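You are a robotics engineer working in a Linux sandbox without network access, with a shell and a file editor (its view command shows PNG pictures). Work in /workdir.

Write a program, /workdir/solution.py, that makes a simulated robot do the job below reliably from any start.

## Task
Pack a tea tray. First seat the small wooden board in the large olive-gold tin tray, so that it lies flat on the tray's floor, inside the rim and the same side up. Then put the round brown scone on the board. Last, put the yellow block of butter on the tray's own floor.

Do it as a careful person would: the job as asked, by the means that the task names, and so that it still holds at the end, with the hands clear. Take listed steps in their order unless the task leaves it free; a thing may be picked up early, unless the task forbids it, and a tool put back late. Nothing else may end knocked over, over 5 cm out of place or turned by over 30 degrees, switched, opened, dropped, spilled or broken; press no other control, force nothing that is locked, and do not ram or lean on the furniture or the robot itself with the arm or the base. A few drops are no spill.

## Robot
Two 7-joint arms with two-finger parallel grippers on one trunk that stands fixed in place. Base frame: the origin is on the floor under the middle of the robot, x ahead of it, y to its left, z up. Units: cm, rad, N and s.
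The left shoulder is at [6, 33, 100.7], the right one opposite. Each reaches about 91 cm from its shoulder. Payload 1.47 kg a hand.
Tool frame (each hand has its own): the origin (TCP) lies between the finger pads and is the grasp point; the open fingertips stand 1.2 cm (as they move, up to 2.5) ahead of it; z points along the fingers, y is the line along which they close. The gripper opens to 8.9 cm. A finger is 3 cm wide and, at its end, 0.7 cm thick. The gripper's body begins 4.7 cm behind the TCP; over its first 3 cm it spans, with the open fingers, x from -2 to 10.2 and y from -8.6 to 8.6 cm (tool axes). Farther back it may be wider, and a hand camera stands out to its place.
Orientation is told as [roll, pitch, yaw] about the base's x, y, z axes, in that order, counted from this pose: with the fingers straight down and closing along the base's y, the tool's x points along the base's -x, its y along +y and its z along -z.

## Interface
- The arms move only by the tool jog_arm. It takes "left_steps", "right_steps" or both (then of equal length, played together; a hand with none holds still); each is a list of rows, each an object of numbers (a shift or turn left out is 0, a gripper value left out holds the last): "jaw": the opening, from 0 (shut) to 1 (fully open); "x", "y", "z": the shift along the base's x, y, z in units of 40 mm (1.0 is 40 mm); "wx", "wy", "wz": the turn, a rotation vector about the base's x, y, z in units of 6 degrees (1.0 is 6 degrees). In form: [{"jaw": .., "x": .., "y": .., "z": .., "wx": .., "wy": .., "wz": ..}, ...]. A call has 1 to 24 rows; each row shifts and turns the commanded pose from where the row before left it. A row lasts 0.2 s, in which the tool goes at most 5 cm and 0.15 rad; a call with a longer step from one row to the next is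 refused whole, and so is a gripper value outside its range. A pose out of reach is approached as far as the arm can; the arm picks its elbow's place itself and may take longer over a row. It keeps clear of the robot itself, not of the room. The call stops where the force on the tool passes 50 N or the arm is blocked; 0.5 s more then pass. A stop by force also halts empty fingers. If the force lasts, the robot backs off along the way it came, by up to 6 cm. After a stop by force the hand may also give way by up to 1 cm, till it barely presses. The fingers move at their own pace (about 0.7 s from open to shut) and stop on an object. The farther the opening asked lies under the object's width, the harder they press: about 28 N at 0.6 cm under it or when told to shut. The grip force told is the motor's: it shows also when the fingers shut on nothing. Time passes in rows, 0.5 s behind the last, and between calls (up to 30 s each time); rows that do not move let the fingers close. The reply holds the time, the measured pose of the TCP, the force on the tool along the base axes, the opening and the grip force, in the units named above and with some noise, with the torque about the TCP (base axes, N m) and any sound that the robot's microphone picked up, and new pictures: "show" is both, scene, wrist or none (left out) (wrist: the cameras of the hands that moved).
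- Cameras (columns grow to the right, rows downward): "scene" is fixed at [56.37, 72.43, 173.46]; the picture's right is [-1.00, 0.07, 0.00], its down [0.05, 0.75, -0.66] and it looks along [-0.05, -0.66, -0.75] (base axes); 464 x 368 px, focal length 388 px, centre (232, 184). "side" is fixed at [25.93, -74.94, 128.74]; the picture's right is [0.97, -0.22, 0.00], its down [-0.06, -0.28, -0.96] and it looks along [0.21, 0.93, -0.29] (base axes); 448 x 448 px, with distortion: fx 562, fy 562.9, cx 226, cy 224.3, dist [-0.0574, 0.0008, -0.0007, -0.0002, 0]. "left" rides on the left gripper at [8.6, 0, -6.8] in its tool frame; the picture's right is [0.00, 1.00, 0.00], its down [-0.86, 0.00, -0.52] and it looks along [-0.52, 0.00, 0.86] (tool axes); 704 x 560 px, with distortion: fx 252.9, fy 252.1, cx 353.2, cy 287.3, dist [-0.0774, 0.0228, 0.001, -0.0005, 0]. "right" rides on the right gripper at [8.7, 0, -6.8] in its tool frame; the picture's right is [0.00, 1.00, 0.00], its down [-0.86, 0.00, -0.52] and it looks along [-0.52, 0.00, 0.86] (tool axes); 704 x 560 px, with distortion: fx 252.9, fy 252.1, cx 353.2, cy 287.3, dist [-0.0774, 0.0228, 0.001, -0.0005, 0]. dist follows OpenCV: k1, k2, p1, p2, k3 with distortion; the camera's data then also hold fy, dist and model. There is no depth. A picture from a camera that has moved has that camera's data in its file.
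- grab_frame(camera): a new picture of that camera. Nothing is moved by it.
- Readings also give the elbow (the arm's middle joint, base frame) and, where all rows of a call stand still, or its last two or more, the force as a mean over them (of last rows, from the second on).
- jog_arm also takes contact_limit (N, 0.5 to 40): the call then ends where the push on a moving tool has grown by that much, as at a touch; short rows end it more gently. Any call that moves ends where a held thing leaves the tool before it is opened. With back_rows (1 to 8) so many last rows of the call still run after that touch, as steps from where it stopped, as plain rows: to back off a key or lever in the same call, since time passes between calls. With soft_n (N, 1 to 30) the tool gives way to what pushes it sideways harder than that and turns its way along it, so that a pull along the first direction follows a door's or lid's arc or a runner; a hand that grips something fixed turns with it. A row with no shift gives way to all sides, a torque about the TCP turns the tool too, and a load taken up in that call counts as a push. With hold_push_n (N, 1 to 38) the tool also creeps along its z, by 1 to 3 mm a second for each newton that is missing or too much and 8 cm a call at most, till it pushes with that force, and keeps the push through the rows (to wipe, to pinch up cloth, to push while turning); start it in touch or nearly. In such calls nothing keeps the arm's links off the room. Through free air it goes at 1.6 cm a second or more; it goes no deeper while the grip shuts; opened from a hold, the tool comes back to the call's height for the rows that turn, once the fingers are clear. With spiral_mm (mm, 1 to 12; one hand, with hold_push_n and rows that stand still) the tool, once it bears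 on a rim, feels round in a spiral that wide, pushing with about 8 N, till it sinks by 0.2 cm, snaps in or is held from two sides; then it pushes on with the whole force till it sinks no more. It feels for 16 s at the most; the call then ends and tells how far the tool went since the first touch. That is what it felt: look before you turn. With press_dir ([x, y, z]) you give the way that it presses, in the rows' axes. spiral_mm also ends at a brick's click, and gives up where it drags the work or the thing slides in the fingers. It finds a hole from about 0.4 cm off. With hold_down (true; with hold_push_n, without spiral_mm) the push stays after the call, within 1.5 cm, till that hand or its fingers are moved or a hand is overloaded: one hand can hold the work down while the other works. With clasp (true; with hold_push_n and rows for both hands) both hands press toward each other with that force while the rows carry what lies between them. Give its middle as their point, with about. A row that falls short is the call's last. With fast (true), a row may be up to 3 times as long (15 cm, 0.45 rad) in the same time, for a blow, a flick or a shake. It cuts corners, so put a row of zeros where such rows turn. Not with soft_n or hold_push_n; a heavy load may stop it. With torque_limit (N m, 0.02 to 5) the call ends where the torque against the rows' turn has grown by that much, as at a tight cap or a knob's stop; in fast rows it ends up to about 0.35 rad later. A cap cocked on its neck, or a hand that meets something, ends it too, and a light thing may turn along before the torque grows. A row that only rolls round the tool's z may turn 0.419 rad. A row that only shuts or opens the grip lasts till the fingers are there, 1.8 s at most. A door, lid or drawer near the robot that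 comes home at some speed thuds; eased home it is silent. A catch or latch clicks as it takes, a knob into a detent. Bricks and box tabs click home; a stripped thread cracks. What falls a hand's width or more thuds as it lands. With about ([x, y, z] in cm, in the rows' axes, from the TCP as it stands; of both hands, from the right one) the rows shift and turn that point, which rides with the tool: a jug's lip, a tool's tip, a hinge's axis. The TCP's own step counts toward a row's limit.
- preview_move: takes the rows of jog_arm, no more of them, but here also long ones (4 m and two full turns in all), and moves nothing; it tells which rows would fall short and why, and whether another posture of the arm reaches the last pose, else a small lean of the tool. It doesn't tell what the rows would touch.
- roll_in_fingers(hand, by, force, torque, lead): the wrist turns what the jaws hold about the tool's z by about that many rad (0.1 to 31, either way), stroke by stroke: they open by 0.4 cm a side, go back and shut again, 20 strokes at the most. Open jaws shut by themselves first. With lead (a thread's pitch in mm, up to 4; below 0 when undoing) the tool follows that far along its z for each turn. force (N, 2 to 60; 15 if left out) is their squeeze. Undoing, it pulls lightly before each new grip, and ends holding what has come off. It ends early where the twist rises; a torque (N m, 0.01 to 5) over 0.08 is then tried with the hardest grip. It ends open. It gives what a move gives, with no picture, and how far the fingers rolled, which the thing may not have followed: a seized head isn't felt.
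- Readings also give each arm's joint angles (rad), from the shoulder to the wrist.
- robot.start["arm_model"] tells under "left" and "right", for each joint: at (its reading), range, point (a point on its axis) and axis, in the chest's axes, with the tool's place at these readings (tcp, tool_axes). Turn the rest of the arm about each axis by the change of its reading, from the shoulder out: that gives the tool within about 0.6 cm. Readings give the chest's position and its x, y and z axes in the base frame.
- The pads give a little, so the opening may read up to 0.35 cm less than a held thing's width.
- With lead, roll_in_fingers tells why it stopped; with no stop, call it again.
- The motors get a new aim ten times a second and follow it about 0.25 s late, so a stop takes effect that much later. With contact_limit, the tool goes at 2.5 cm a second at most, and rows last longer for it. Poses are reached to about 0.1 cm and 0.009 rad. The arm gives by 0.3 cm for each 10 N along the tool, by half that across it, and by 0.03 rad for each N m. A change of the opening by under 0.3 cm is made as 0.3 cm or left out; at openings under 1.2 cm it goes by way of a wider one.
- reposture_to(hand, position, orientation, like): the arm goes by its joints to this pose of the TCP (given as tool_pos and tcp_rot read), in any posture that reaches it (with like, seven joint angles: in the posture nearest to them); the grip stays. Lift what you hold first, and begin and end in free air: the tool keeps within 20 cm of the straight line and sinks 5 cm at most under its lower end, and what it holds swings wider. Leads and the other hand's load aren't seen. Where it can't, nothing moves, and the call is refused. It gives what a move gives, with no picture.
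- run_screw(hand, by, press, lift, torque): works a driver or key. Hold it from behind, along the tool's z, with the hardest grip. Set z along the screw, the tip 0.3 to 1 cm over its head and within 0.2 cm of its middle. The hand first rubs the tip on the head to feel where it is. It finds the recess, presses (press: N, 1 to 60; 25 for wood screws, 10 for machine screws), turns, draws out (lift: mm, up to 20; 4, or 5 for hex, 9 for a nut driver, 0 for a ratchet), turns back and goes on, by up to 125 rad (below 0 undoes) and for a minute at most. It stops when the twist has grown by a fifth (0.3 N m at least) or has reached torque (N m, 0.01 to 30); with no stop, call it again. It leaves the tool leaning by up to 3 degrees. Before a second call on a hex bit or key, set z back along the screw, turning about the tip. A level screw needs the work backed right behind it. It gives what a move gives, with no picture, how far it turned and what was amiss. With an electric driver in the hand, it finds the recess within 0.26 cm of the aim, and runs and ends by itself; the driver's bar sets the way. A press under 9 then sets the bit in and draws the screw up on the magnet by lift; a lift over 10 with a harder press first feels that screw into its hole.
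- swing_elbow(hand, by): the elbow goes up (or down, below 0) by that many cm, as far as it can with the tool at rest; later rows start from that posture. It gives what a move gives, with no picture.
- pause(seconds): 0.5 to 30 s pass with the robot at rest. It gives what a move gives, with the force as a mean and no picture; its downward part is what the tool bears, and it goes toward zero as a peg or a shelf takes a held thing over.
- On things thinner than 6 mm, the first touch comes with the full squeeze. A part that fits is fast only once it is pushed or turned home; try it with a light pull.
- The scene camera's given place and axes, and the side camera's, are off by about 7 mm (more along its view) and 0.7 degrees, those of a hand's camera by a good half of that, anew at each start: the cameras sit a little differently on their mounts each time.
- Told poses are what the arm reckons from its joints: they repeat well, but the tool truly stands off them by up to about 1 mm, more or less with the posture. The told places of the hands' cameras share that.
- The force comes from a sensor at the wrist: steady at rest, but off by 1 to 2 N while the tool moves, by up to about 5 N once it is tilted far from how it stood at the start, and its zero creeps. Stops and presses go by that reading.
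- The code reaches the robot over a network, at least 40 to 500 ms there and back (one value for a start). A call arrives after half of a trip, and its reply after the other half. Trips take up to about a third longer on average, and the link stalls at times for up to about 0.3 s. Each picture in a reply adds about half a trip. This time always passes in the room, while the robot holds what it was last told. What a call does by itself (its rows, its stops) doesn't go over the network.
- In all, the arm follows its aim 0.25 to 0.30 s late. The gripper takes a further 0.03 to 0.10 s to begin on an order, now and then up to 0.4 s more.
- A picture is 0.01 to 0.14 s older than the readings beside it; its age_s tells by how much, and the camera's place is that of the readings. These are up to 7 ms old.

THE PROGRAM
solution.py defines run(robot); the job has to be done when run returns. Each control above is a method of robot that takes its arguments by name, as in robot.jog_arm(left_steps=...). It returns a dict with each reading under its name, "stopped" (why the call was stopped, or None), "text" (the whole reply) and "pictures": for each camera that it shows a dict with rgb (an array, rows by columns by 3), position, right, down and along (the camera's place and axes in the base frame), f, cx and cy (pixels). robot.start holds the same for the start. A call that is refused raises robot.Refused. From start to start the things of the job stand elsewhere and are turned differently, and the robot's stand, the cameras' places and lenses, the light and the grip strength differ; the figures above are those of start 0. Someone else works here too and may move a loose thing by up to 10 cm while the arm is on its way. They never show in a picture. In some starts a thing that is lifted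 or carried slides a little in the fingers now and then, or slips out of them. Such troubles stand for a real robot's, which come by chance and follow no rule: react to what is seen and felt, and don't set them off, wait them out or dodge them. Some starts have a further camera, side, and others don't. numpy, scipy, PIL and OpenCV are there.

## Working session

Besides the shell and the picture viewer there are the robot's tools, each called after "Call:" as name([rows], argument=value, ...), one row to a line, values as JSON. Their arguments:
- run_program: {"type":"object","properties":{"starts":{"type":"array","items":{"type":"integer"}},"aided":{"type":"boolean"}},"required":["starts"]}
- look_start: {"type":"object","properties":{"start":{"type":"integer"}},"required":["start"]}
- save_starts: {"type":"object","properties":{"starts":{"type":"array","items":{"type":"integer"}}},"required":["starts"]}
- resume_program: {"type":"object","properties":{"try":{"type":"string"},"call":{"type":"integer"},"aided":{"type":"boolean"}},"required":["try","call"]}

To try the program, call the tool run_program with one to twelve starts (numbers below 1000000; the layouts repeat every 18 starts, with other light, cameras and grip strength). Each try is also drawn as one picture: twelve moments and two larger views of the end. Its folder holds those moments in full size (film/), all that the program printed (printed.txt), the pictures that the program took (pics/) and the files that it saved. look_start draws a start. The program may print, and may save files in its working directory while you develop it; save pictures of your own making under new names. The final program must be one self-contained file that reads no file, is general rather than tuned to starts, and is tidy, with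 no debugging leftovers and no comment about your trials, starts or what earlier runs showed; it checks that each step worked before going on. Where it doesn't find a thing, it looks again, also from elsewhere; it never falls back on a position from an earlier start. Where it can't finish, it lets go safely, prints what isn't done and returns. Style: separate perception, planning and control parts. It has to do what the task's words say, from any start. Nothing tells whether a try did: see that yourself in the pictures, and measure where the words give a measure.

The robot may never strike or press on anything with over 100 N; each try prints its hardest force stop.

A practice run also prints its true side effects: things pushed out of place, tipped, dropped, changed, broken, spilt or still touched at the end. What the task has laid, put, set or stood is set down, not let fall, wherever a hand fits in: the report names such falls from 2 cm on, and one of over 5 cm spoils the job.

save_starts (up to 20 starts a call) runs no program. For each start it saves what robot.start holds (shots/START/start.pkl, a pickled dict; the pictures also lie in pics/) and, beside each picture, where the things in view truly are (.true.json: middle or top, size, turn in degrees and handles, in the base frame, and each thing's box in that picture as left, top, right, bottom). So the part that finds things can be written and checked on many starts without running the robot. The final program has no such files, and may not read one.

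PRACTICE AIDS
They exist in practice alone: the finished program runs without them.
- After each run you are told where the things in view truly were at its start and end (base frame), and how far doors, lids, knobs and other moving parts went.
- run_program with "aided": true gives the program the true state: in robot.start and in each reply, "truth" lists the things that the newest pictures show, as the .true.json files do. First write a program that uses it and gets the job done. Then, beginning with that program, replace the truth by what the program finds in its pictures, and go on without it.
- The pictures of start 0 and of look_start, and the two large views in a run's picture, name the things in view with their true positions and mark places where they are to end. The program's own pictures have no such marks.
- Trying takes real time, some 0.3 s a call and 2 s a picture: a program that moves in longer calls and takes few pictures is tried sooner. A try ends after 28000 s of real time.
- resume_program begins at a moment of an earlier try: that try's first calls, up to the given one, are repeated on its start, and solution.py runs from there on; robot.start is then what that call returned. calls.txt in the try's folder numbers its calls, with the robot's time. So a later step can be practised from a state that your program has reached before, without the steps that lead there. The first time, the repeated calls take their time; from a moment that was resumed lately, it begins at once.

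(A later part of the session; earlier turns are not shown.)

Call:
run_program(starts=[200,201,202,203,204,205,206,207,208,209,210,211])

```text
start 200: the program ran to its end; ended at 234 s after 140 calls; force stops 0; side effects: none; picture: runs/031_start200/film.png
truly, at the start (base frame, cm): narrow pine board middle [58.0, 24.0, 95.9], turned -90.0 degrees; tin tray top [56.0, -7.0, 91.4], turned 0.0 degrees; scone middle [47.9, -35.5, 94.0], turned -90.0 degrees; block of butter middle [69.3, 20.5, 92.3], turned -42.0 degrees; tin tray middle [56.0, -7.0, 91.9], turned 0.0 degrees; ramekin middle [58.0, 24.0, 93.3], turned -90.0 degrees; bag of wraps middle [61.3, -37.9, 101.1]; red egg box middle [61.5, -42.0, 95.4], turned -86.0 degrees; soya carton middle [79.0, -9.5, 101.4], turned -82.0 degrees
truly, at the end (base frame, cm): narrow pine board middle [55.5, -14.2, 91.8], turned -86.0 degrees; tin tray top [56.0, -7.0, 91.4], turned 0.0 degrees; scone middle [56.4, -14.5, 94.6], turned -75.0 degrees; block of butter middle [58.2, 1.0, 92.7], turned -30.0 degrees; bag of wraps middle [61.3, -37.9, 101.1]; bag of herbs middle [62.0, -50.6, 100.6]; ramekin middle [58.0, 24.0, 93.3], turned -90.0 degrees; red egg box middle [61.5, -42.0, 95.4], turned -86.0 degrees; green glass board middle [59.0, -51.5, 91.3], turned -90.0 degrees; red apple middle [61.9, -64.1, 95.8], turned 54.0 degrees; bunch of bananas middle [64.7, -71.0, 102.6], turned -74.0 degrees; red apple middle [59.4, -70.6, 95.7], turned 125.0 degrees; clear fruit bowl middle [64.0, -68.5, 97.9], turned -90.0 degrees; orange middle [68.3, -66.2, 95.9]; dinner plate middle [64.0, -68.5, 92.8], turned -90.0 degrees; red apple middle [65.9, -73.1, 95.7], turned -88.0 degrees
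truly, parts that move: pan unit drawer slides from 0 (shut) to 370 (open) mm: 0 at the start, 0 to 0 on the way, 0 at the end; corner unit drawer slides from 0 (shut) to 370 (open) mm: 0 at the start, 0 to 0 on the way, 0 at the end
Trouble with putting the butter on the tray's floor: the butter has slipped out of the fingers.
Trouble with putting the butter on the tray's floor: the butter has been moved.
The tray is packed.

start 201: the program ran to its end; ended at 208 s after 103 calls; force stops 0; side effects: none; picture: runs/031_start201/film.png
truly, at the start (base frame, cm): narrow pine board middle [58.0, 24.0, 95.9], turned -90.0 degrees; tin tray top [56.0, -4.5, 91.4], turned 3.0 degrees; scone middle [47.8, -30.1, 94.0], turned -96.0 degrees; block of butter middle [73.0, 23.5, 92.3], turned -153.0 degrees; tin tray middle [56.0, -4.5, 91.9], turned 3.0 degrees; bag of wraps middle [61.2, -37.9, 101.1]; soya carton middle [79.0, -9.5, 101.4], turned -82.0 degrees; ramekin middle [58.0, 24.0, 93.3], turned -90.0 degrees; pan unit drawer middle [59.5, -16.2, 77.2], slid to 0.0 (shut 0.0, open 37.0)
truly, at the end (base frame, cm): narrow pine board middle [55.7, -12.3, 91.8], turned -82.0 degrees; tin tray top [56.0, -4.6, 91.4], turned 3.0 degrees; scone middle [56.4, -12.1, 94.6], turned -86.0 degrees; block of butter middle [60.4, 3.1, 92.7], turned -178.0 degrees; bag of wraps middle [61.2, -37.9, 101.1]; bag of herbs middle [62.0, -50.6, 100.6]; ramekin middle [58.0, 24.0, 93.3], turned -90.0 degrees; red egg box middle [61.5, -42.0, 95.4], turned -86.0 degrees; green glass board middle [59.0, -51.5, 91.3], turned -90.0 degrees; red apple middle [61.9, -64.1, 95.8], turned 55.0 degrees; bunch of bananas middle [64.7, -71.0, 102.6],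 turned -74.0 degrees; red apple middle [59.4, -70.6, 95.8], turned 125.0 degrees; clear fruit bowl middle [64.0, -68.5, 97.9], turned -90.0 degrees; orange middle [68.3, -66.2, 95.9]; dinner plate middle [64.0, -68.5, 92.8], turned -90.0 degrees; ramekin middle [85.0, 26.0, 134.1], turned -90.0 degrees
truly, parts that move: pan unit drawer slides from 0 (shut) to 370 (open) mm: 0 at the start, 0 to 0 on the way, 0 at the end; corner unit drawer slides from 0 (shut) to 370 (open) mm: 0 at the start, 0 to 0 on the way, 0 at the end
The tray is packed.

start 202: the program ran to its end; ended at 209 s after 110 calls; force stops 0; side effects: none; picture: runs/031_start202/film.png
truly, at the start (base frame, cm): narrow pine board middle [63.0, 34.0, 95.9], turned -90.0 degrees; tin tray top [61.0, 3.0, 91.4], turned 0.0 degrees; scone middle [52.9, -35.1, 94.0], turned 94.0 degrees; block of butter middle [81.7, 36.3, 92.3], turned 111.0 degrees; bag of wraps middle [66.3, -27.9, 101.1]; tin tray middle [61.0, 3.0, 91.9], turned 0.0 degrees; red egg box middle [66.5, -32.0, 95.4], turned -86.0 degrees
truly, at the end (base frame, cm): narrow pine board middle [61.0, -3.5, 91.8], turned -85.0 degrees; tin tray top [61.0, 3.0, 91.4], turned 0.0 degrees; scone middle [61.4, -3.3, 94.6], turned 110.0 degrees; block of butter middle [67.2, 11.1, 92.7], turned 90.0 degrees; bag of herbs middle [67.0, -40.6, 100.6]; bag of wraps middle [66.3, -27.9, 101.1]; ramekin middle [63.0, 34.0, 93.3], turned -90.0 degrees; green glass board middle [64.0, -41.5, 91.3], turned -90.0 degrees; red egg box middle [66.5, -32.0, 95.4], turned -86.0 degrees; red apple middle [66.9, -54.0, 95.8], turned 54.0 degrees; red apple middle [64.4, -60.6, 95.7], turned 125.0 degrees;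 bunch of bananas middle [69.7, -61.0, 102.6], turned -74.0 degrees; clear fruit bowl middle [69.0, -58.5, 97.9], turned -90.0 degrees; dinner plate middle [69.0, -58.5, 92.8], turned -90.0 degrees; orange middle [73.3, -56.2, 95.9]
truly, parts that move: corner unit drawer slides from 0 (shut) to 370 (open) mm: 0 at the start, 0 to 0 on the way, 0 at the end; pan unit drawer slides from 0 (shut) to 370 (open) mm: 0 at the start, 0 to 0 on the way, 0 at the end
The tray is packed.

start 203: the program ran to its end; ended at 187 s after 107 calls; force stops 0; side effects: none; picture: runs/031_start203/film.png
truly, at the start (base frame, cm): narrow pine board middle [63.0, 24.0, 95.9], turned -90.0 degrees; tin tray top [61.0, -7.0, 91.4], turned 0.0 degrees; scone middle [53.0, -32.9, 94.0], turned 99.0 degrees; block of butter middle [87.2, 15.5, 92.3], turned 2.0 degrees; tin tray middle [61.0, -7.0, 91.9], turned 0.0 degrees; bag of wraps middle [66.2, -37.9, 101.1]; ramekin middle [63.0, 24.0, 93.3], turned -90.0 degrees
truly, at the end (base frame, cm): narrow pine board middle [65.5, -9.6, 91.8], turned -84.0 degrees; tin tray top [61.0, -7.0, 91.4], turned 0.0 degrees; scone middle [66.0, -9.1, 94.6], turned 129.0 degrees; block of butter middle [64.8, 2.6, 92.7], turned 0.0 degrees; ramekin middle [63.0, 24.0, 93.3], turned -90.0 degrees; bag of wraps middle [66.2, -37.9, 101.1]; bag of herbs middle [67.0, -50.6, 100.6]; red egg box middle [66.5, -42.0, 95.4], turned -86.0 degrees; green glass board middle [64.0, -51.5, 91.3], turned -90.0 degrees; red apple middle [66.8, -64.0, 95.8], turned 55.0 degrees; red apple middle [64.4, -70.6, 95.7], turned 125.0 degrees; bunch of bananas middle [69.7, -71.0, 102.6], turned -74.0 degrees; clear fruit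 bowl middle [69.0, -68.5, 97.9], turned -90.0 degrees; ramekin middle [90.0, 26.0, 134.1], turned -90.0 degrees; orange middle [73.3, -66.2, 95.9]; dinner plate middle [69.0, -68.5, 92.8], turned -90.0 degrees
truly, parts that move: pan unit drawer slides from 0 (shut) to 370 (open) mm: 0 at the start, 0 to 0 on the way, 0 at the end; corner unit drawer slides from 0 (shut) to 370 (open) mm: 0 at the start, 0 to 0 on the way, 0 at the end
The tray is packed.

start 204: the program ran to its end; ended at 184 s after 99 calls; force stops 0; side effects: none; picture: runs/031_start204/film.png
truly, at the start (base frame, cm): narrow pine board middle [58.0, 29.0, 95.9], turned -90.0 degrees; tin tray top [54.2, 1.0, 91.4], turned 97.0 degrees; scone middle [48.7, -29.9, 94.0], turned -19.0 degrees; block of butter middle [71.4, 25.1, 92.3], turned -89.0 degrees; ramekin middle [58.0, 29.0, 93.3], turned -90.0 degrees; tin tray middle [54.2, 1.0, 91.9], turned 97.0 degrees
truly, at the end (base frame, cm): narrow pine board middle [54.5, -2.4, 91.8], turned -79.0 degrees; tin tray top [54.2, 1.0, 91.4], turned 97.0 degrees; scone middle [54.7, -2.2, 94.6], turned -18.0 degrees; block of butter middle [47.6, 7.6, 92.7], turned -173.0 degrees; bag of herbs middle [62.0, -45.6, 100.6]; bag of wraps middle [61.2, -32.9, 101.1]; red egg box middle [61.5, -37.0, 95.4], turned -86.0 degrees; green glass board middle [59.0, -46.5, 91.3], turned -90.0 degrees; ramekin middle [58.0, 29.0, 93.3], turned -90.0 degrees; red apple middle [61.9, -59.1, 95.8], turned 54.0 degrees; bunch of bananas middle [64.7, -66.0, 102.6], turned -74.0 degrees; red apple middle [59.4, -65.6, 95.7], turned 125.0 degrees; clear fruit bowl middle [64.0, -63.5, 97.9], turned -90.0 degrees; orange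 middle [68.3, -61.2, 95.9]; dinner plate middle [64.0, -63.5, 92.8], turned -90.0 degrees
truly, parts that move: pan unit drawer slides from 0 (shut) to 370 (open) mm: 0 at the start, 0 to 0 on the way, 0 at the end; corner unit drawer slides from 0 (shut) to 370 (open) mm: 0 at the start, 0 to 0 on the way, 0 at the end
The tray is packed.

start 205: the program ran to its end; ended at 182 s after 99 calls; force stops 0; side effects: none; picture: runs/031_start205/film.png
truly, at the start (base frame, cm): narrow pine board middle [58.0, 29.0, 95.9], turned -90.0 degrees; tin tray top [54.4, 2.9, 91.4], turned -96.0 degrees; scone middle [48.0, -42.0, 94.0], turned -3.0 degrees; block of butter middle [65.4, 41.3, 92.3], turned 178.0 degrees; ramekin middle [58.0, 29.0, 93.3], turned -90.0 degrees; tin tray middle [54.4, 2.9, 91.9], turned -96.0 degrees
truly, at the end (base frame, cm): narrow pine board middle [52.4, -0.9, 91.8], turned -86.0 degrees; tin tray top [54.4, 2.9, 91.4], turned -96.0 degrees; scone middle [52.9, -0.9, 94.6], turned 42.0 degrees; block of butter middle [61.3, 10.7, 92.7], turned 174.0 degrees; bag of herbs middle [62.0, -45.6, 100.6]; bag of wraps middle [61.2, -32.9, 101.1]; red egg box middle [61.5, -37.0, 95.4], turned -86.0 degrees; green glass board middle [59.0, -46.5, 91.3], turned -90.0 degrees; ramekin middle [58.0, 29.0, 93.3], turned -90.0 degrees; red apple middle [61.9, -59.1, 95.8], turned 54.0 degrees; bunch of bananas middle [64.7, -66.1, 102.6], turned -74.0 degrees; red apple middle [59.4, -65.6, 95.7], turned 125.0 degrees; clear fruit bowl middle [64.0, -63.5, 97.9], turned -90.0 degrees; orange middle [68.2, -61.3, 95.9]; dinner plate middle [64.0, -63.5, 92.8], turned -90.0 degrees; red apple middle [65.9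, -68.1, 95.7], turned -88.0 degrees
truly, parts that move: pan unit drawer slides from 0 (shut) to 370 (open) mm: 0 at the start, 0 to 0 on the way, 0 at the end; corner unit drawer slides from 0 (shut) to 370 (open) mm: 0 at the start, 0 to 0 on the way, 0 at the end
The tray is packed.

start 206: the program ran to its end; ended at 200 s after 110 calls; force stops 0; side effects: none; picture: runs/031_start206/film.png
truly, at the start (base frame, cm): narrow pine board middle [63.0, 39.0, 95.9], turned -90.0 degrees; tin tray top [61.0, 8.0, 91.4], turned 0.0 degrees; scone middle [53.1, -19.3, 94.0], turned -81.0 degrees; block of butter middle [72.4, 32.3, 92.3], turned 66.0 degrees
truly, at the end (base frame, cm): narrow pine board middle [60.7, 1.5, 91.8], turned -85.0 degrees; tin tray top [61.0, 8.0, 91.4], turned 0.0 degrees; scone middle [61.3, 1.8, 94.6], turned -51.0 degrees; block of butter middle [61.1, 15.7, 92.7], turned 60.0 degrees; bag of wraps middle [66.2, -22.9, 101.1]; bag of herbs middle [67.0, -35.6, 100.6]; red egg box middle [66.5, -27.0, 95.4], turned -86.0 degrees; ramekin middle [63.0, 39.0, 93.3], turned -90.0 degrees; green glass board middle [64.0, -36.5, 91.3], turned -90.0 degrees; red apple middle [66.9, -49.1, 95.8], turned 54.0 degrees; red apple middle [64.4, -55.6, 95.7], turned 125.0 degrees; bunch of bananas middle [69.7, -56.0, 102.6], turned -74.0 degrees; clear fruit bowl middle [69.0, -53.5, 97.9], turned -90.0 degrees; orange middle [73.3, -51.3, 95.9]; dinner plate middle [69.0, -53.5, 92.8], turned -90.0 degrees; red apple middle [70.9, -58.1, 95.7], turned -88.0 degrees
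truly, parts that move: pan unit drawer slides from 0 (shut) to 370 (open) mm: 0 at the start, 0 to 0 on the way, 0 at the end; corner unit drawer slides from 0 (shut) to 370 (open) mm: 0 at the start, 0 to 0 on the way, 0 at the end
Trouble with putting the butter on the tray's floor: the butter has been moved.
The tray is packed.

start 207: the program ran to its end; ended at 185 s after 103 calls; force stops 0; side effects: none; picture: runs/031_start207/film.png
truly, at the start (base frame, cm): narrow pine board middle [68.0, 29.0, 95.9], turned -90.0 degrees; tin tray top [66.0, -2.0, 91.4], turned 0.0 degrees; scone middle [58.6, -40.4, 94.0], turned -22.0 degrees; block of butter middle [79.5, 28.0, 92.3], turned 129.0 degrees; tin tray middle [66.0, -2.0, 91.9], turned 0.0 degrees; bag of wraps middle [71.2, -32.9, 101.1]
truly, at the end (base frame, cm): narrow pine board middle [66.1, -8.7, 91.8], turned -84.0 degrees; tin tray top [66.0, -2.0, 91.4], turned 0.0 degrees; scone middle [67.0, -8.8, 94.6], turned -7.0 degrees; block of butter middle [67.9, 6.0, 92.7], turned 90.0 degrees; ramekin middle [68.0, 29.0, 93.3], turned -90.0 degrees; bag of herbs middle [72.0, -45.6, 100.6]; bag of wraps middle [71.2, -32.9, 101.1]; red egg box middle [71.5, -37.0, 95.4], turned -86.0 degrees; green glass board middle [69.0, -46.5, 91.3], turned -90.0 degrees; red apple middle [71.9, -59.1, 95.8], turned 54.0 degrees; red apple middle [69.4, -65.6, 95.7], turned 125.0 degrees; bunch of bananas middle [74.7, -66.1, 102.6], turned -74.0 degrees; clear fruit bowl middle [74.0, -63.5, 97.9], turned -90.0 degrees; dinner plate middle [74.0, -63.5, 92.8], turned -90.0 degrees; orange middle [78.2, -61.3, 95.9]
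truly, parts that move: pan unit drawer slides from 0 (shut) to 370 (open) mm: 0 at the start, 0 to 0 on the way, 0 at the end; corner unit drawer slides from 0 (shut) to 370 (open) mm: 0 at the start, 0 to 0 on the way, 0 at the end
The tray is packed.

start 208: the program ran to its end; ended at 219 s after 120 calls; force stops 0; side effects: none; picture: runs/031_start208/film.png
truly, at the start (base frame, cm): narrow pine board middle [58.0, 29.0, 95.9], turned -90.0 degrees; tin tray top [56.0, -2.0, 91.4], turned 0.0 degrees; scone middle [48.5, -34.4, 94.0], turned 64.0 degrees; block of butter middle [81.6, 18.6, 92.3], turned 138.0 degrees; ramekin middle [58.0, 29.0, 93.3], turned -90.0 degrees; tin tray middle [56.0, -2.0, 91.9], turned 0.0 degrees
truly, at the end (base frame, cm): narrow pine board middle [55.7, -8.3, 91.8], turned -85.0 degrees; tin tray top [56.0, -2.0, 91.4], turned 0.0 degrees; scone middle [56.5, -8.2, 94.6], turned 99.0 degrees; block of butter middle [62.2, 5.7, 92.7], turned 89.0 degrees; bag of herbs middle [62.0, -45.6, 100.6]; bag of wraps middle [61.2, -32.9, 101.1]; red egg box middle [61.5, -37.0, 95.4], turned -86.0 degrees; green glass board middle [59.0, -46.5, 91.3], turned -90.0 degrees; ramekin middle [58.0, 29.0, 93.3], turned -90.0 degrees; red apple middle [61.9, -59.1, 95.8], turned 54.0 degrees; bunch of bananas middle [64.7, -66.1, 102.6], turned -74.0 degrees; red apple middle [59.4, -65.6, 95.7], turned 125.0 degrees; clear fruit bowl middle [64.0, -63.5, 97.9], turned -90.0 degrees; orange middle [68.2, -61.3, 95.9]; dinner plate middle [64.0, -63.5, 92.8], turned -90.0 degrees
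truly, parts that move: pan unit drawer slides from 0 (shut) to 370 (open) mm: 0 at the start, 0 to 0 on the way, 0 at the end; corner unit drawer slides from 0 (shut) to 370 (open) mm: 0 at the start, 0 to 0 on the way, 0 at the end
The tray is packed.

start 209: the program ran to its end; ended at 270 s after 160 calls; force stops 0; side effects: none; picture: runs/031_start209/film.png
truly, at the start (base frame, cm): narrow pine board middle [63.0, 29.0, 95.9], turned -90.0 degrees; tin tray top [59.8, 3.5, 91.4], turned -4.0 degrees; scone middle [52.9, -37.2, 94.0], turned -6.0 degrees; block of butter middle [72.8, 29.3, 92.3], turned -95.0 degrees; tin tray middle [59.8, 3.5, 91.9], turned -4.0 degrees; bag of wraps middle [66.2, -32.9, 101.1]; ramekin middle [63.0, 29.0, 93.3], turned -90.0 degrees; red egg box middle [66.5, -37.0, 95.4], turned -86.0 degrees
truly, at the end (base frame, cm): narrow pine board middle [58.0, -3.5, 91.8], turned -87.0 degrees; tin tray top [59.8, 3.5, 91.4], turned -4.0 degrees; scone middle [58.7, -3.3, 94.6], turned 19.0 degrees; block of butter middle [64.3, 11.5, 92.7], turned -124.0 degrees; bag of wraps middle [66.2, -32.9, 101.1]; red egg box middle [66.5, -37.0, 95.4], turned -86.0 degrees; bag of herbs middle [67.0, -45.6, 100.6]; ramekin middle [63.0, 29.0, 93.3], turned -90.0 degrees; green glass board middle [64.0, -46.5, 91.3], turned -90.0 degrees; tin tray middle [59.8, 3.5, 91.9], turned -4.0 degrees
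truly, parts that move: pan unit drawer slides from 0 (shut) to 370 (open) mm: 0 at the start, 0 to 0 on the way, 0 at the end; corner unit drawer slides from 0 (shut) to 370 (open) mm: 0 at the start, 0 to 0 on the way, 0 at the end
Trouble with putting the butter on the tray's floor: the butter has slipped out of the fingers.
Trouble with putting the butter on the tray's floor: the butter has been moved.
Trouble with putting the butter on the tray's floor: the butter has slipped out of the fingers.
The tray is packed.

start 210: the program ran to its end; ended at 188 s after 102 calls; force stops 0; side effects: none; picture: runs/031_start210/film.png
truly, at the start (base frame, cm): narrow pine board middle [16.9, 65.1, 95.9], turned -45.0 degrees; tin tray top [37.5, 41.7, 91.4], turned 45.0 degrees; scone middle [55.1, 12.9, 94.0], turned 37.0 degrees; block of butter middle [20.7, 79.7, 92.3], turned 25.0 degrees; tin tray middle [37.5, 41.7, 91.9], turned 45.0 degrees; bag of wraps middle [63.0, 23.6, 101.1]; soya carton middle [55.5, 56.2, 101.4], turned -37.0 degrees; soya carton middle [61.9, 51.3, 101.4], turned -40.0 degrees; red egg box middle [66.1, 20.9, 95.4], turned -41.0 degrees; bag of herbs middle [72.6, 15.1, 100.6]; ramekin middle [16.9, 65.1, 93.3], turned -45.0 degrees; green glass board middle [71.1, 12.4, 91.3], turned -45.0 degrees; pan unit drawer middle [46.5, 37.7, 77.2], slid to 0.0 (shut 0.0, open 37.0); mint sauce jar middle [52.3, 67.9, 96.3], turned -45.0 degrees
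truly, at the end (base frame, cm): narrow pine board middle [42.6, 38.2, 91.8], turned -39.0 degrees; tin tray top [37.5, 41.7, 91.4], turned 45.0 degrees; scone middle [42.7, 38.3, 94.6], turned 33.0 degrees; block of butter middle [30.8, 46.9, 92.7], turned -36.0 degrees; ramekin middle [16.9, 65.1, 93.3], turned -45.0 degrees; biscuit tub lid middle [34.6, 89.8, 99.9], turned -45.0 degrees; tin tray middle [37.5, 41.7, 91.9], turned 45.0 degrees; shortcake biscuit middle [36.7, 87.7, 94.4], turned -43.0 degrees; biscuit tub middle [34.6, 89.8, 95.2], turned -45.0 degrees; shortcake biscuit middle [32.5, 91.9, 94.4], turned -47.0 degrees
truly, parts that move: pan unit drawer slides from 0 (shut) to 370 (open) mm: 0 at the start, 0 to 0 on the way, 0 at the end; corner unit drawer slides from 0 (shut) to 370 (open) mm: 0 at the start, 0 to 0 on the way, 0 at the end
Trouble with putting the butter on the tray's floor: the butter has slipped out of the fingers.
The tray is packed.

start 211: the program ran to its end; ended at 235 s after 128 calls; force stops 0; side effects: none; picture: runs/031_start211/film.png
truly, at the start (base frame, cm): narrow pine board middle [58.0, 29.0, 95.9], turned -90.0 degrees; tin tray top [56.0, -2.0, 91.4], turned 0.0 degrees; scone middle [48.3, -33.2, 94.0], turned -104.0 degrees; block of butter middle [69.8, 34.8, 92.3], turned -124.0 degrees; ramekin middle [58.0, 29.0, 93.3], turned -90.0 degrees; tin tray middle [56.0, -2.0, 91.9], turned 0.0 degrees
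truly, at the end (base frame, cm): narrow pine board middle [55.7, -9.9, 91.8], turned -84.0 degrees; tin tray top [56.0, -2.0, 91.4], turned 0.0 degrees; scone middle [55.7, -9.6, 94.6], turned -101.0 degrees; block of butter middle [59.8, 6.6, 92.7], turned -149.0 degrees; bag of herbs middle [62.0, -45.6, 100.6]; bag of wraps middle [61.2, -32.9, 101.1]; ramekin middle [58.0, 29.0, 93.3], turned -90.0 degrees; red egg box middle [61.5, -37.0, 95.4], turned -86.0 degrees; green glass board middle [59.0, -46.5, 91.3], turned -90.0 degrees; red apple middle [61.9, -59.1, 95.8], turned 55.0 degrees; bunch of bananas middle [64.7, -66.1, 102.6], turned -74.0 degrees; red apple middle [59.4, -65.6, 95.8], turned 125.0 degrees; clear fruit bowl middle [64.0, -63.5, 97.9], turned -90.0 degrees; dinner plate middle [64.0, -63.5, 92.8], turned -90.0 degrees; tin tray middle [56.0, -2.0, 91.9], turned 0.0 degrees; ramekin middle [85.0, 31.0, 134.1], turned -90.0 degrees
truly, parts that move: pan unit drawer slides from 0 (shut) to 370 (open) mm: 0 at the start, 0 to 0 on the way, 0 at the end; corner unit drawer slides from 0 (shut) to 370 (open) mm: 0 at the start, 0 to 0 on the way, 0 at the end
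Trouble with putting the butter on the tray's floor: the butter has slipped out of the fingers.
The tray is packed.
```

View /workdir/runs/031_start209/film.png

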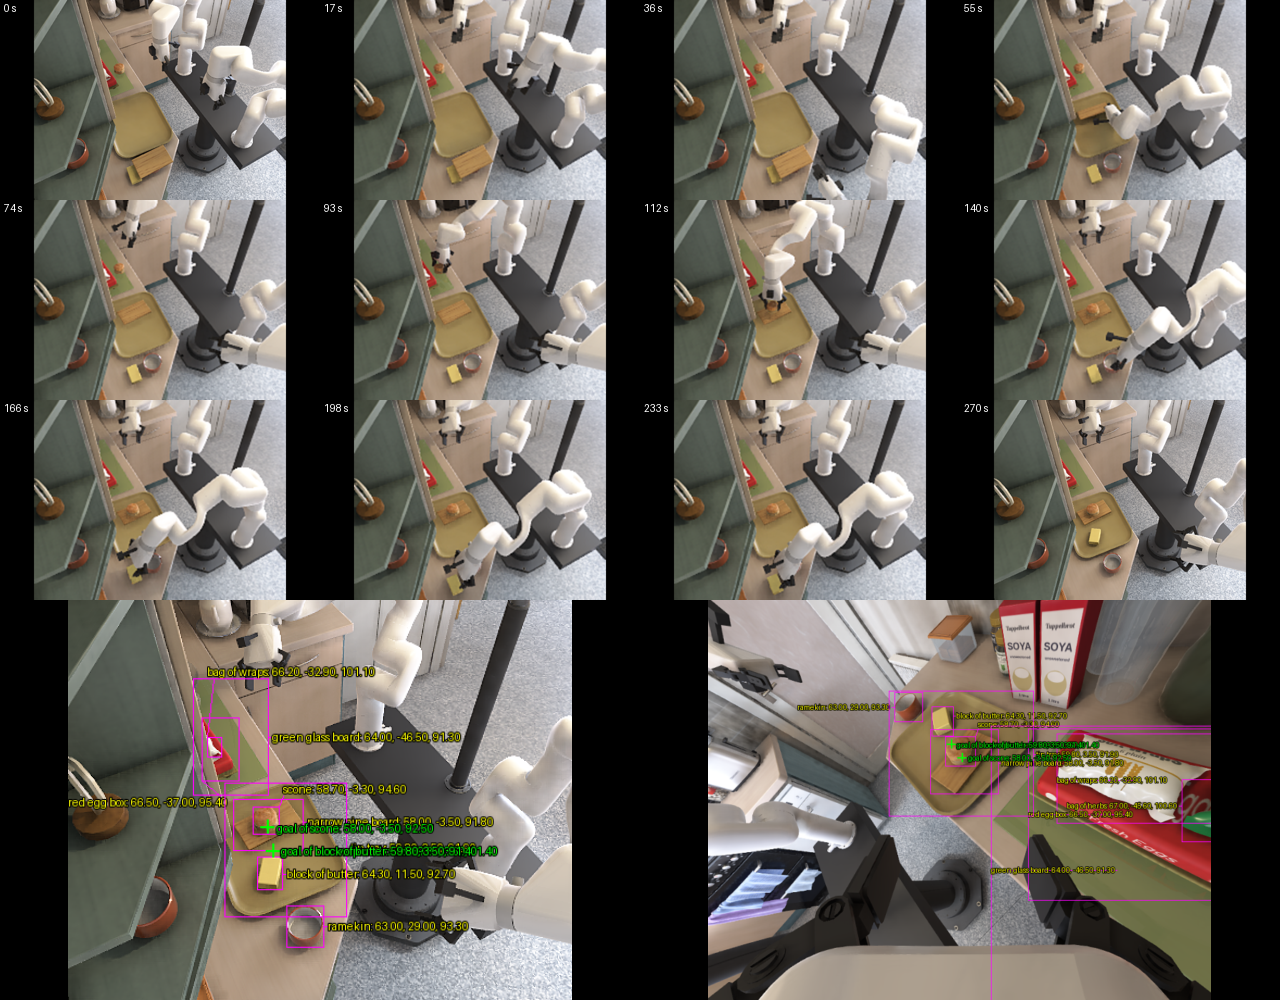

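```bash
cd /workdir && ls runs/031_start209 && cat runs/031_start209/printed.txt && sed -n 75,165p runs/031_start209/calls.txt | cut -c1-220
```

```text
calls.txt
film
film.png
pics
printed.txt
solution.py
Trouble with putting the butter on the tray's floor: the butter has slipped out of the fingers.
Trouble with putting the butter on the tray's floor: the butter has been moved.
Trouble with putting the butter on the tray's floor: the butter has slipped out of the fingers.
The tray is packed.
75 145.7 s jog_arm
76 145.8 s grab_frame
77 148.3 s jog_arm
78 148.4 s grab_frame
79 150.6 s jog_arm
80 150.7 s grab_frame
81 152.0 s jog_arm
82 153.9 s jog_arm
83 154.9 s jog_arm
84 156.0 s pause
85 157.1 s pause
86 159.5 s jog_arm
87 160.6 s pause
88 161.7 s pause
89 162.8 s pause
90 163.9 s pause
91 165.2 s jog_arm
92 166.4 s jog_arm
93 169.5 s reposture_to
94 170.7 s reposture_to
95 170.8 s grab_frame
96 173.9 s jog_arm
97 176.3 s reposture_to
98 178.1 s reposture_to
99 179.1 s jog_arm
100 179.2 s grab_frame
101 181.8 s jog_arm
102 181.9 s grab_frame
103 183.1 s jog_arm
104 184.3 s jog_arm
105 187.2 s reposture_to
106 188.6 s reposture_to
107 188.7 s grab_frame
108 192.4 s jog_arm
109 195.3 s reposture_to
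110 196.7 s reposture_to
111 198.0 s jog_arm
112 198.2 s grab_frame
113 200.8 s jog_arm
114 200.9 s grab_frame
115 202.9 s jog_arm
116 203.0 s grab_frame
117 204.4 s jog_arm
118 205.4 s jog_arm
119 206.4 s jog_arm
120 207.5 s pause
121 208.7 s pause
122 210.9 s jog_arm
123 212.0 s pause
124 213.1 s pause
125 214.2 s pause
126 215.3 s pause
127 216.6 s jog_arm
128 217.8 s jog_arm
129 221.1 s reposture_to
130 222.6 s reposture_to
131 222.7 s grab_frame
132 226.1 s jog_arm
133 229.6 s reposture_to
134 231.4 s reposture_to
135 233.2 s jog_arm
136 233.3 s grab_frame
137 235.9 s jog_arm
138 236.0 s grab_frame
139 238.0 s jog_arm
140 238.1 s grab_frame
141 239.4 s jog_arm
142 240.5 s jog_arm
143 241.5 s jog_arm
144 242.6 s pause
145 243.8 s pause
146 246.0 s jog_arm
147 248.1 s jog_arm
148 250.4 s jog_arm
149 250.6 s grab_frame
150 251.8 s jog_arm
151 254.0 s jog_arm
152 255.1 s jog_arm
153 256.4 s jog_arm
154 257.6 s jog_arm
155 259.4 s jog_arm
156 262.5 s reposture_to
157 263.6 s reposture_to
158 263.7 s grab_frame
159 267.8 s reposture_to
160 269.9 s reposture_to
```

```bash
cd /workdir && grep -H "slipped" runs/*/printed.txt | cut -c1-160; echo; cat dev/logged.py | tail -50; ls runs | wc -l; ls runs/026_start143
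```

```text
runs/031_start200/printed.txt:Trouble with putting the butter on the tray's floor: the butter has slipped out of the fingers.
runs/031_start209/printed.txt:Trouble with putting the butter on the tray's floor: the butter has slipped out of the fingers.
runs/031_start209/printed.txt:Trouble with putting the butter on the tray's floor: the butter has slipped out of the fingers.
runs/031_start210/printed.txt:Trouble with putting the butter on the tray's floor: the butter has slipped out of the fingers.
runs/031_start211/printed.txt:Trouble with putting the butter on the tray's floor: the butter has slipped out of the fingers.

_wrap(globals(), 'locate', lambda r, name, *a: (name, _t(r)))
_wrap(globals(), 'recheck', lambda r, v, t: (_t(r), 'same' if r is t else r and (r.centre - t.centre).round(2)))
_wrap(globals(), 'find_edges', lambda r, *a: [(round(float(np.degrees(np.arctan2(e.inward[1], e.inward[0])))), round(float(e.offset), 1)) for e in r])
_wrap(globals(), 'plan_grasps', lambda r, p, s, n: (n, 'left' if p.arm.shoulder[1] > 0 else 'right', r[1].cost.round(1)))
_wrap(globals(), 'plan_carry', lambda r, *a: [p[:3, 3].round(1) for p in r])
_wrap(Scout, 'travel', lambda r, s, h, o: (h.side, o.cost.round(1), list(o.row).index(r)))
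_wrap(Transfer, 'reach', lambda r, s: (s.name, s.hand.side, round(s.grasp.cost, 1), s.grasp.width, s.grasp.closed[:3, 2].round(2), s.grasp.closed[:3, 0].round(2)))
_wrap(Transfer, 'run', lambda r, s: (s.name, 'ok'))
_wrap(Scout, 'review', lambda r, s, h, names: [(n, round(float(goal_margin(s.scene, s.scene.things[n])), 1), round(float(s.scene.things[n].score), 2)) for n in names])
_wrap(globals(), 'seen_elsewhere', lambda r, v, t: (t.name, _t(r)))

import json as _json, time as _time
class _Logged:
    def __init__(s, robot):
        s._r = robot; s.start = robot.start; s.Refused = robot.Refused; s.n = 0; s.f = open('calls.jsonl', 'w'); s.last = {}; s.k = 'left'
        s._save('start', {}, robot.start)
    def _save(s, name, kw, r):
        d = {k: v for k, v in r.items() if k not in ('pictures', 'text', 'arm_model')}
        d.update(n=s.n, call=name, pics=list(r.get('pictures', {})), kw={k: v for k, v in kw.items() if 'steps' not in k})
        if name == 'start': d['arm_model'] = r.get('arm_model')
        s.f.write(_json.dumps(d, default=lambda o: np.asarray(o).tolist()) + '\n'); s.f.flush()
        for t in r.get('truth', []):
            if 'centre' in t and t['centre'][2] < 125 and t['name'] in ('narrow pine board', 'tin tray', 'scone', 'block of butter', 'ramekin'):
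                v = (*t['centre'], t['yaw'], t['tilt']); o = s.last.get(t['name'])
                if o and (np.abs(np.subtract(v, o)) > [.25, .25, .25, 2, 2]).any(): print('      TRUE', t['name'], v)
                if not o or (np.abs(np.subtract(v, o)) > [.25, .25, .25, 2, 2]).any(): s.last[t['name']] = v
    def __getattr__(s, name):
        def f(**kw):
            s.n += 1
            try: r = getattr(s._r, name)(**kw)
            except s.Refused as e:
                print('  ', s.n, name, 'REFUSED', e); s.n -= 1; raise
            k = s.k = kw.get('hand') or ('left' if 'left_steps' in kw else 'right' if 'right_steps' in kw else s.k)
            if k + '_tool_pos' in r:
                extra = [l for l in r['text'].split('\n') if not l.startswith(('left', 'right', 'time', 'chest', 'stopped'))]
                print('  ', s.n, name[:3], k[0], 't', r['time'], r[k + '_tool_pos'], 'F', r[k + '_wrist_force'], 'w', r[k + '_width'], 'g', r[k + '_finger_force'], (r['stopped'] or '').replace('; the commanded pose now lies on the row\'s line, as far along as the tool got','').replace('the force on the tool changed by as much as was asked','touch'), *extra)
            else: print('  ', s.n, name, kw.get('camera', ''))
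            s._save(name, kw, r)
            return r
        return f
_run = run
def run(robot):
    import sys, traceback
    np.set_printoptions(precision=2, suppress=True, linewidth=200)
    out = sys.stdout; sys.stdout = open('log.txt', 'w', buffering=1)
    try: _run(_Logged(robot))
    except Exception:
        traceback.print_exc(file=sys.stdout); raise
    finally:
        print('cpu', _time.process_time()); sys.stdout = out
132
calls.jsonl
calls.txt
film
film.png
log.txt
pics
printed.txt
solution.py
```

```bash
cd /workdir && cat dev/events.py; cat dev/build.sh; ls dev
```

```text
import sys,re
for d in sys.argv[1:]:
    L=open(d+'/log.txt').read().split('\n'); out=[]
    for i,l in enumerate(L):
        if re.search('RAISE|Traceback|Error|left the tool|Not done|stays where|made out',l):
            l=re.sub(r'stopped in row \d+ \(\w+ hand\): ','',l.strip())
            out.append('   '+l[:130])
    rv=[l for l in L if l.startswith('review')]
    worst=max([float(re.findall(r'\[ *([\d.]+|inf)',l)[0]) for l in L if l.startswith('travel')] or [0])
    print(d[5:], rv[-1][7:].replace("'",'') if rv else '-', 'worst plan',worst, ''.join(l.split()[2][0] for l in L if l.startswith('reach')))
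    for o in out: print(o)
cd /workdir
cat parts/[0-9]* > dev/sol.py
cat dev/sol.py dev/trace.py $1 dev/logger.py > dev/logged.py
a.png
aided.py
b.png
base.py
build.sh
cols.pkl
colstat.py
crop.py
data.py
dbg.py
decomp.py
detours.py
devi.py
edges.py
events.py
exp.py
exp_head.py
fake.py
first_moves.py
grips.py
kin.py
land.py
lib.py
logged.py
logger.py
parts_v3
pev.py
pev2.py
pev3.py
replay.py
res.pkl
scenes0.png
scenes1.png
scones.py
shifts.py
sol.py
solution_aided_v1.py
solution_unaided_v1.py
solution_unaided_v2.py
solution_unaided_v3.py
summ.py
trace.py
x_views.py
x_withdraw.py
```

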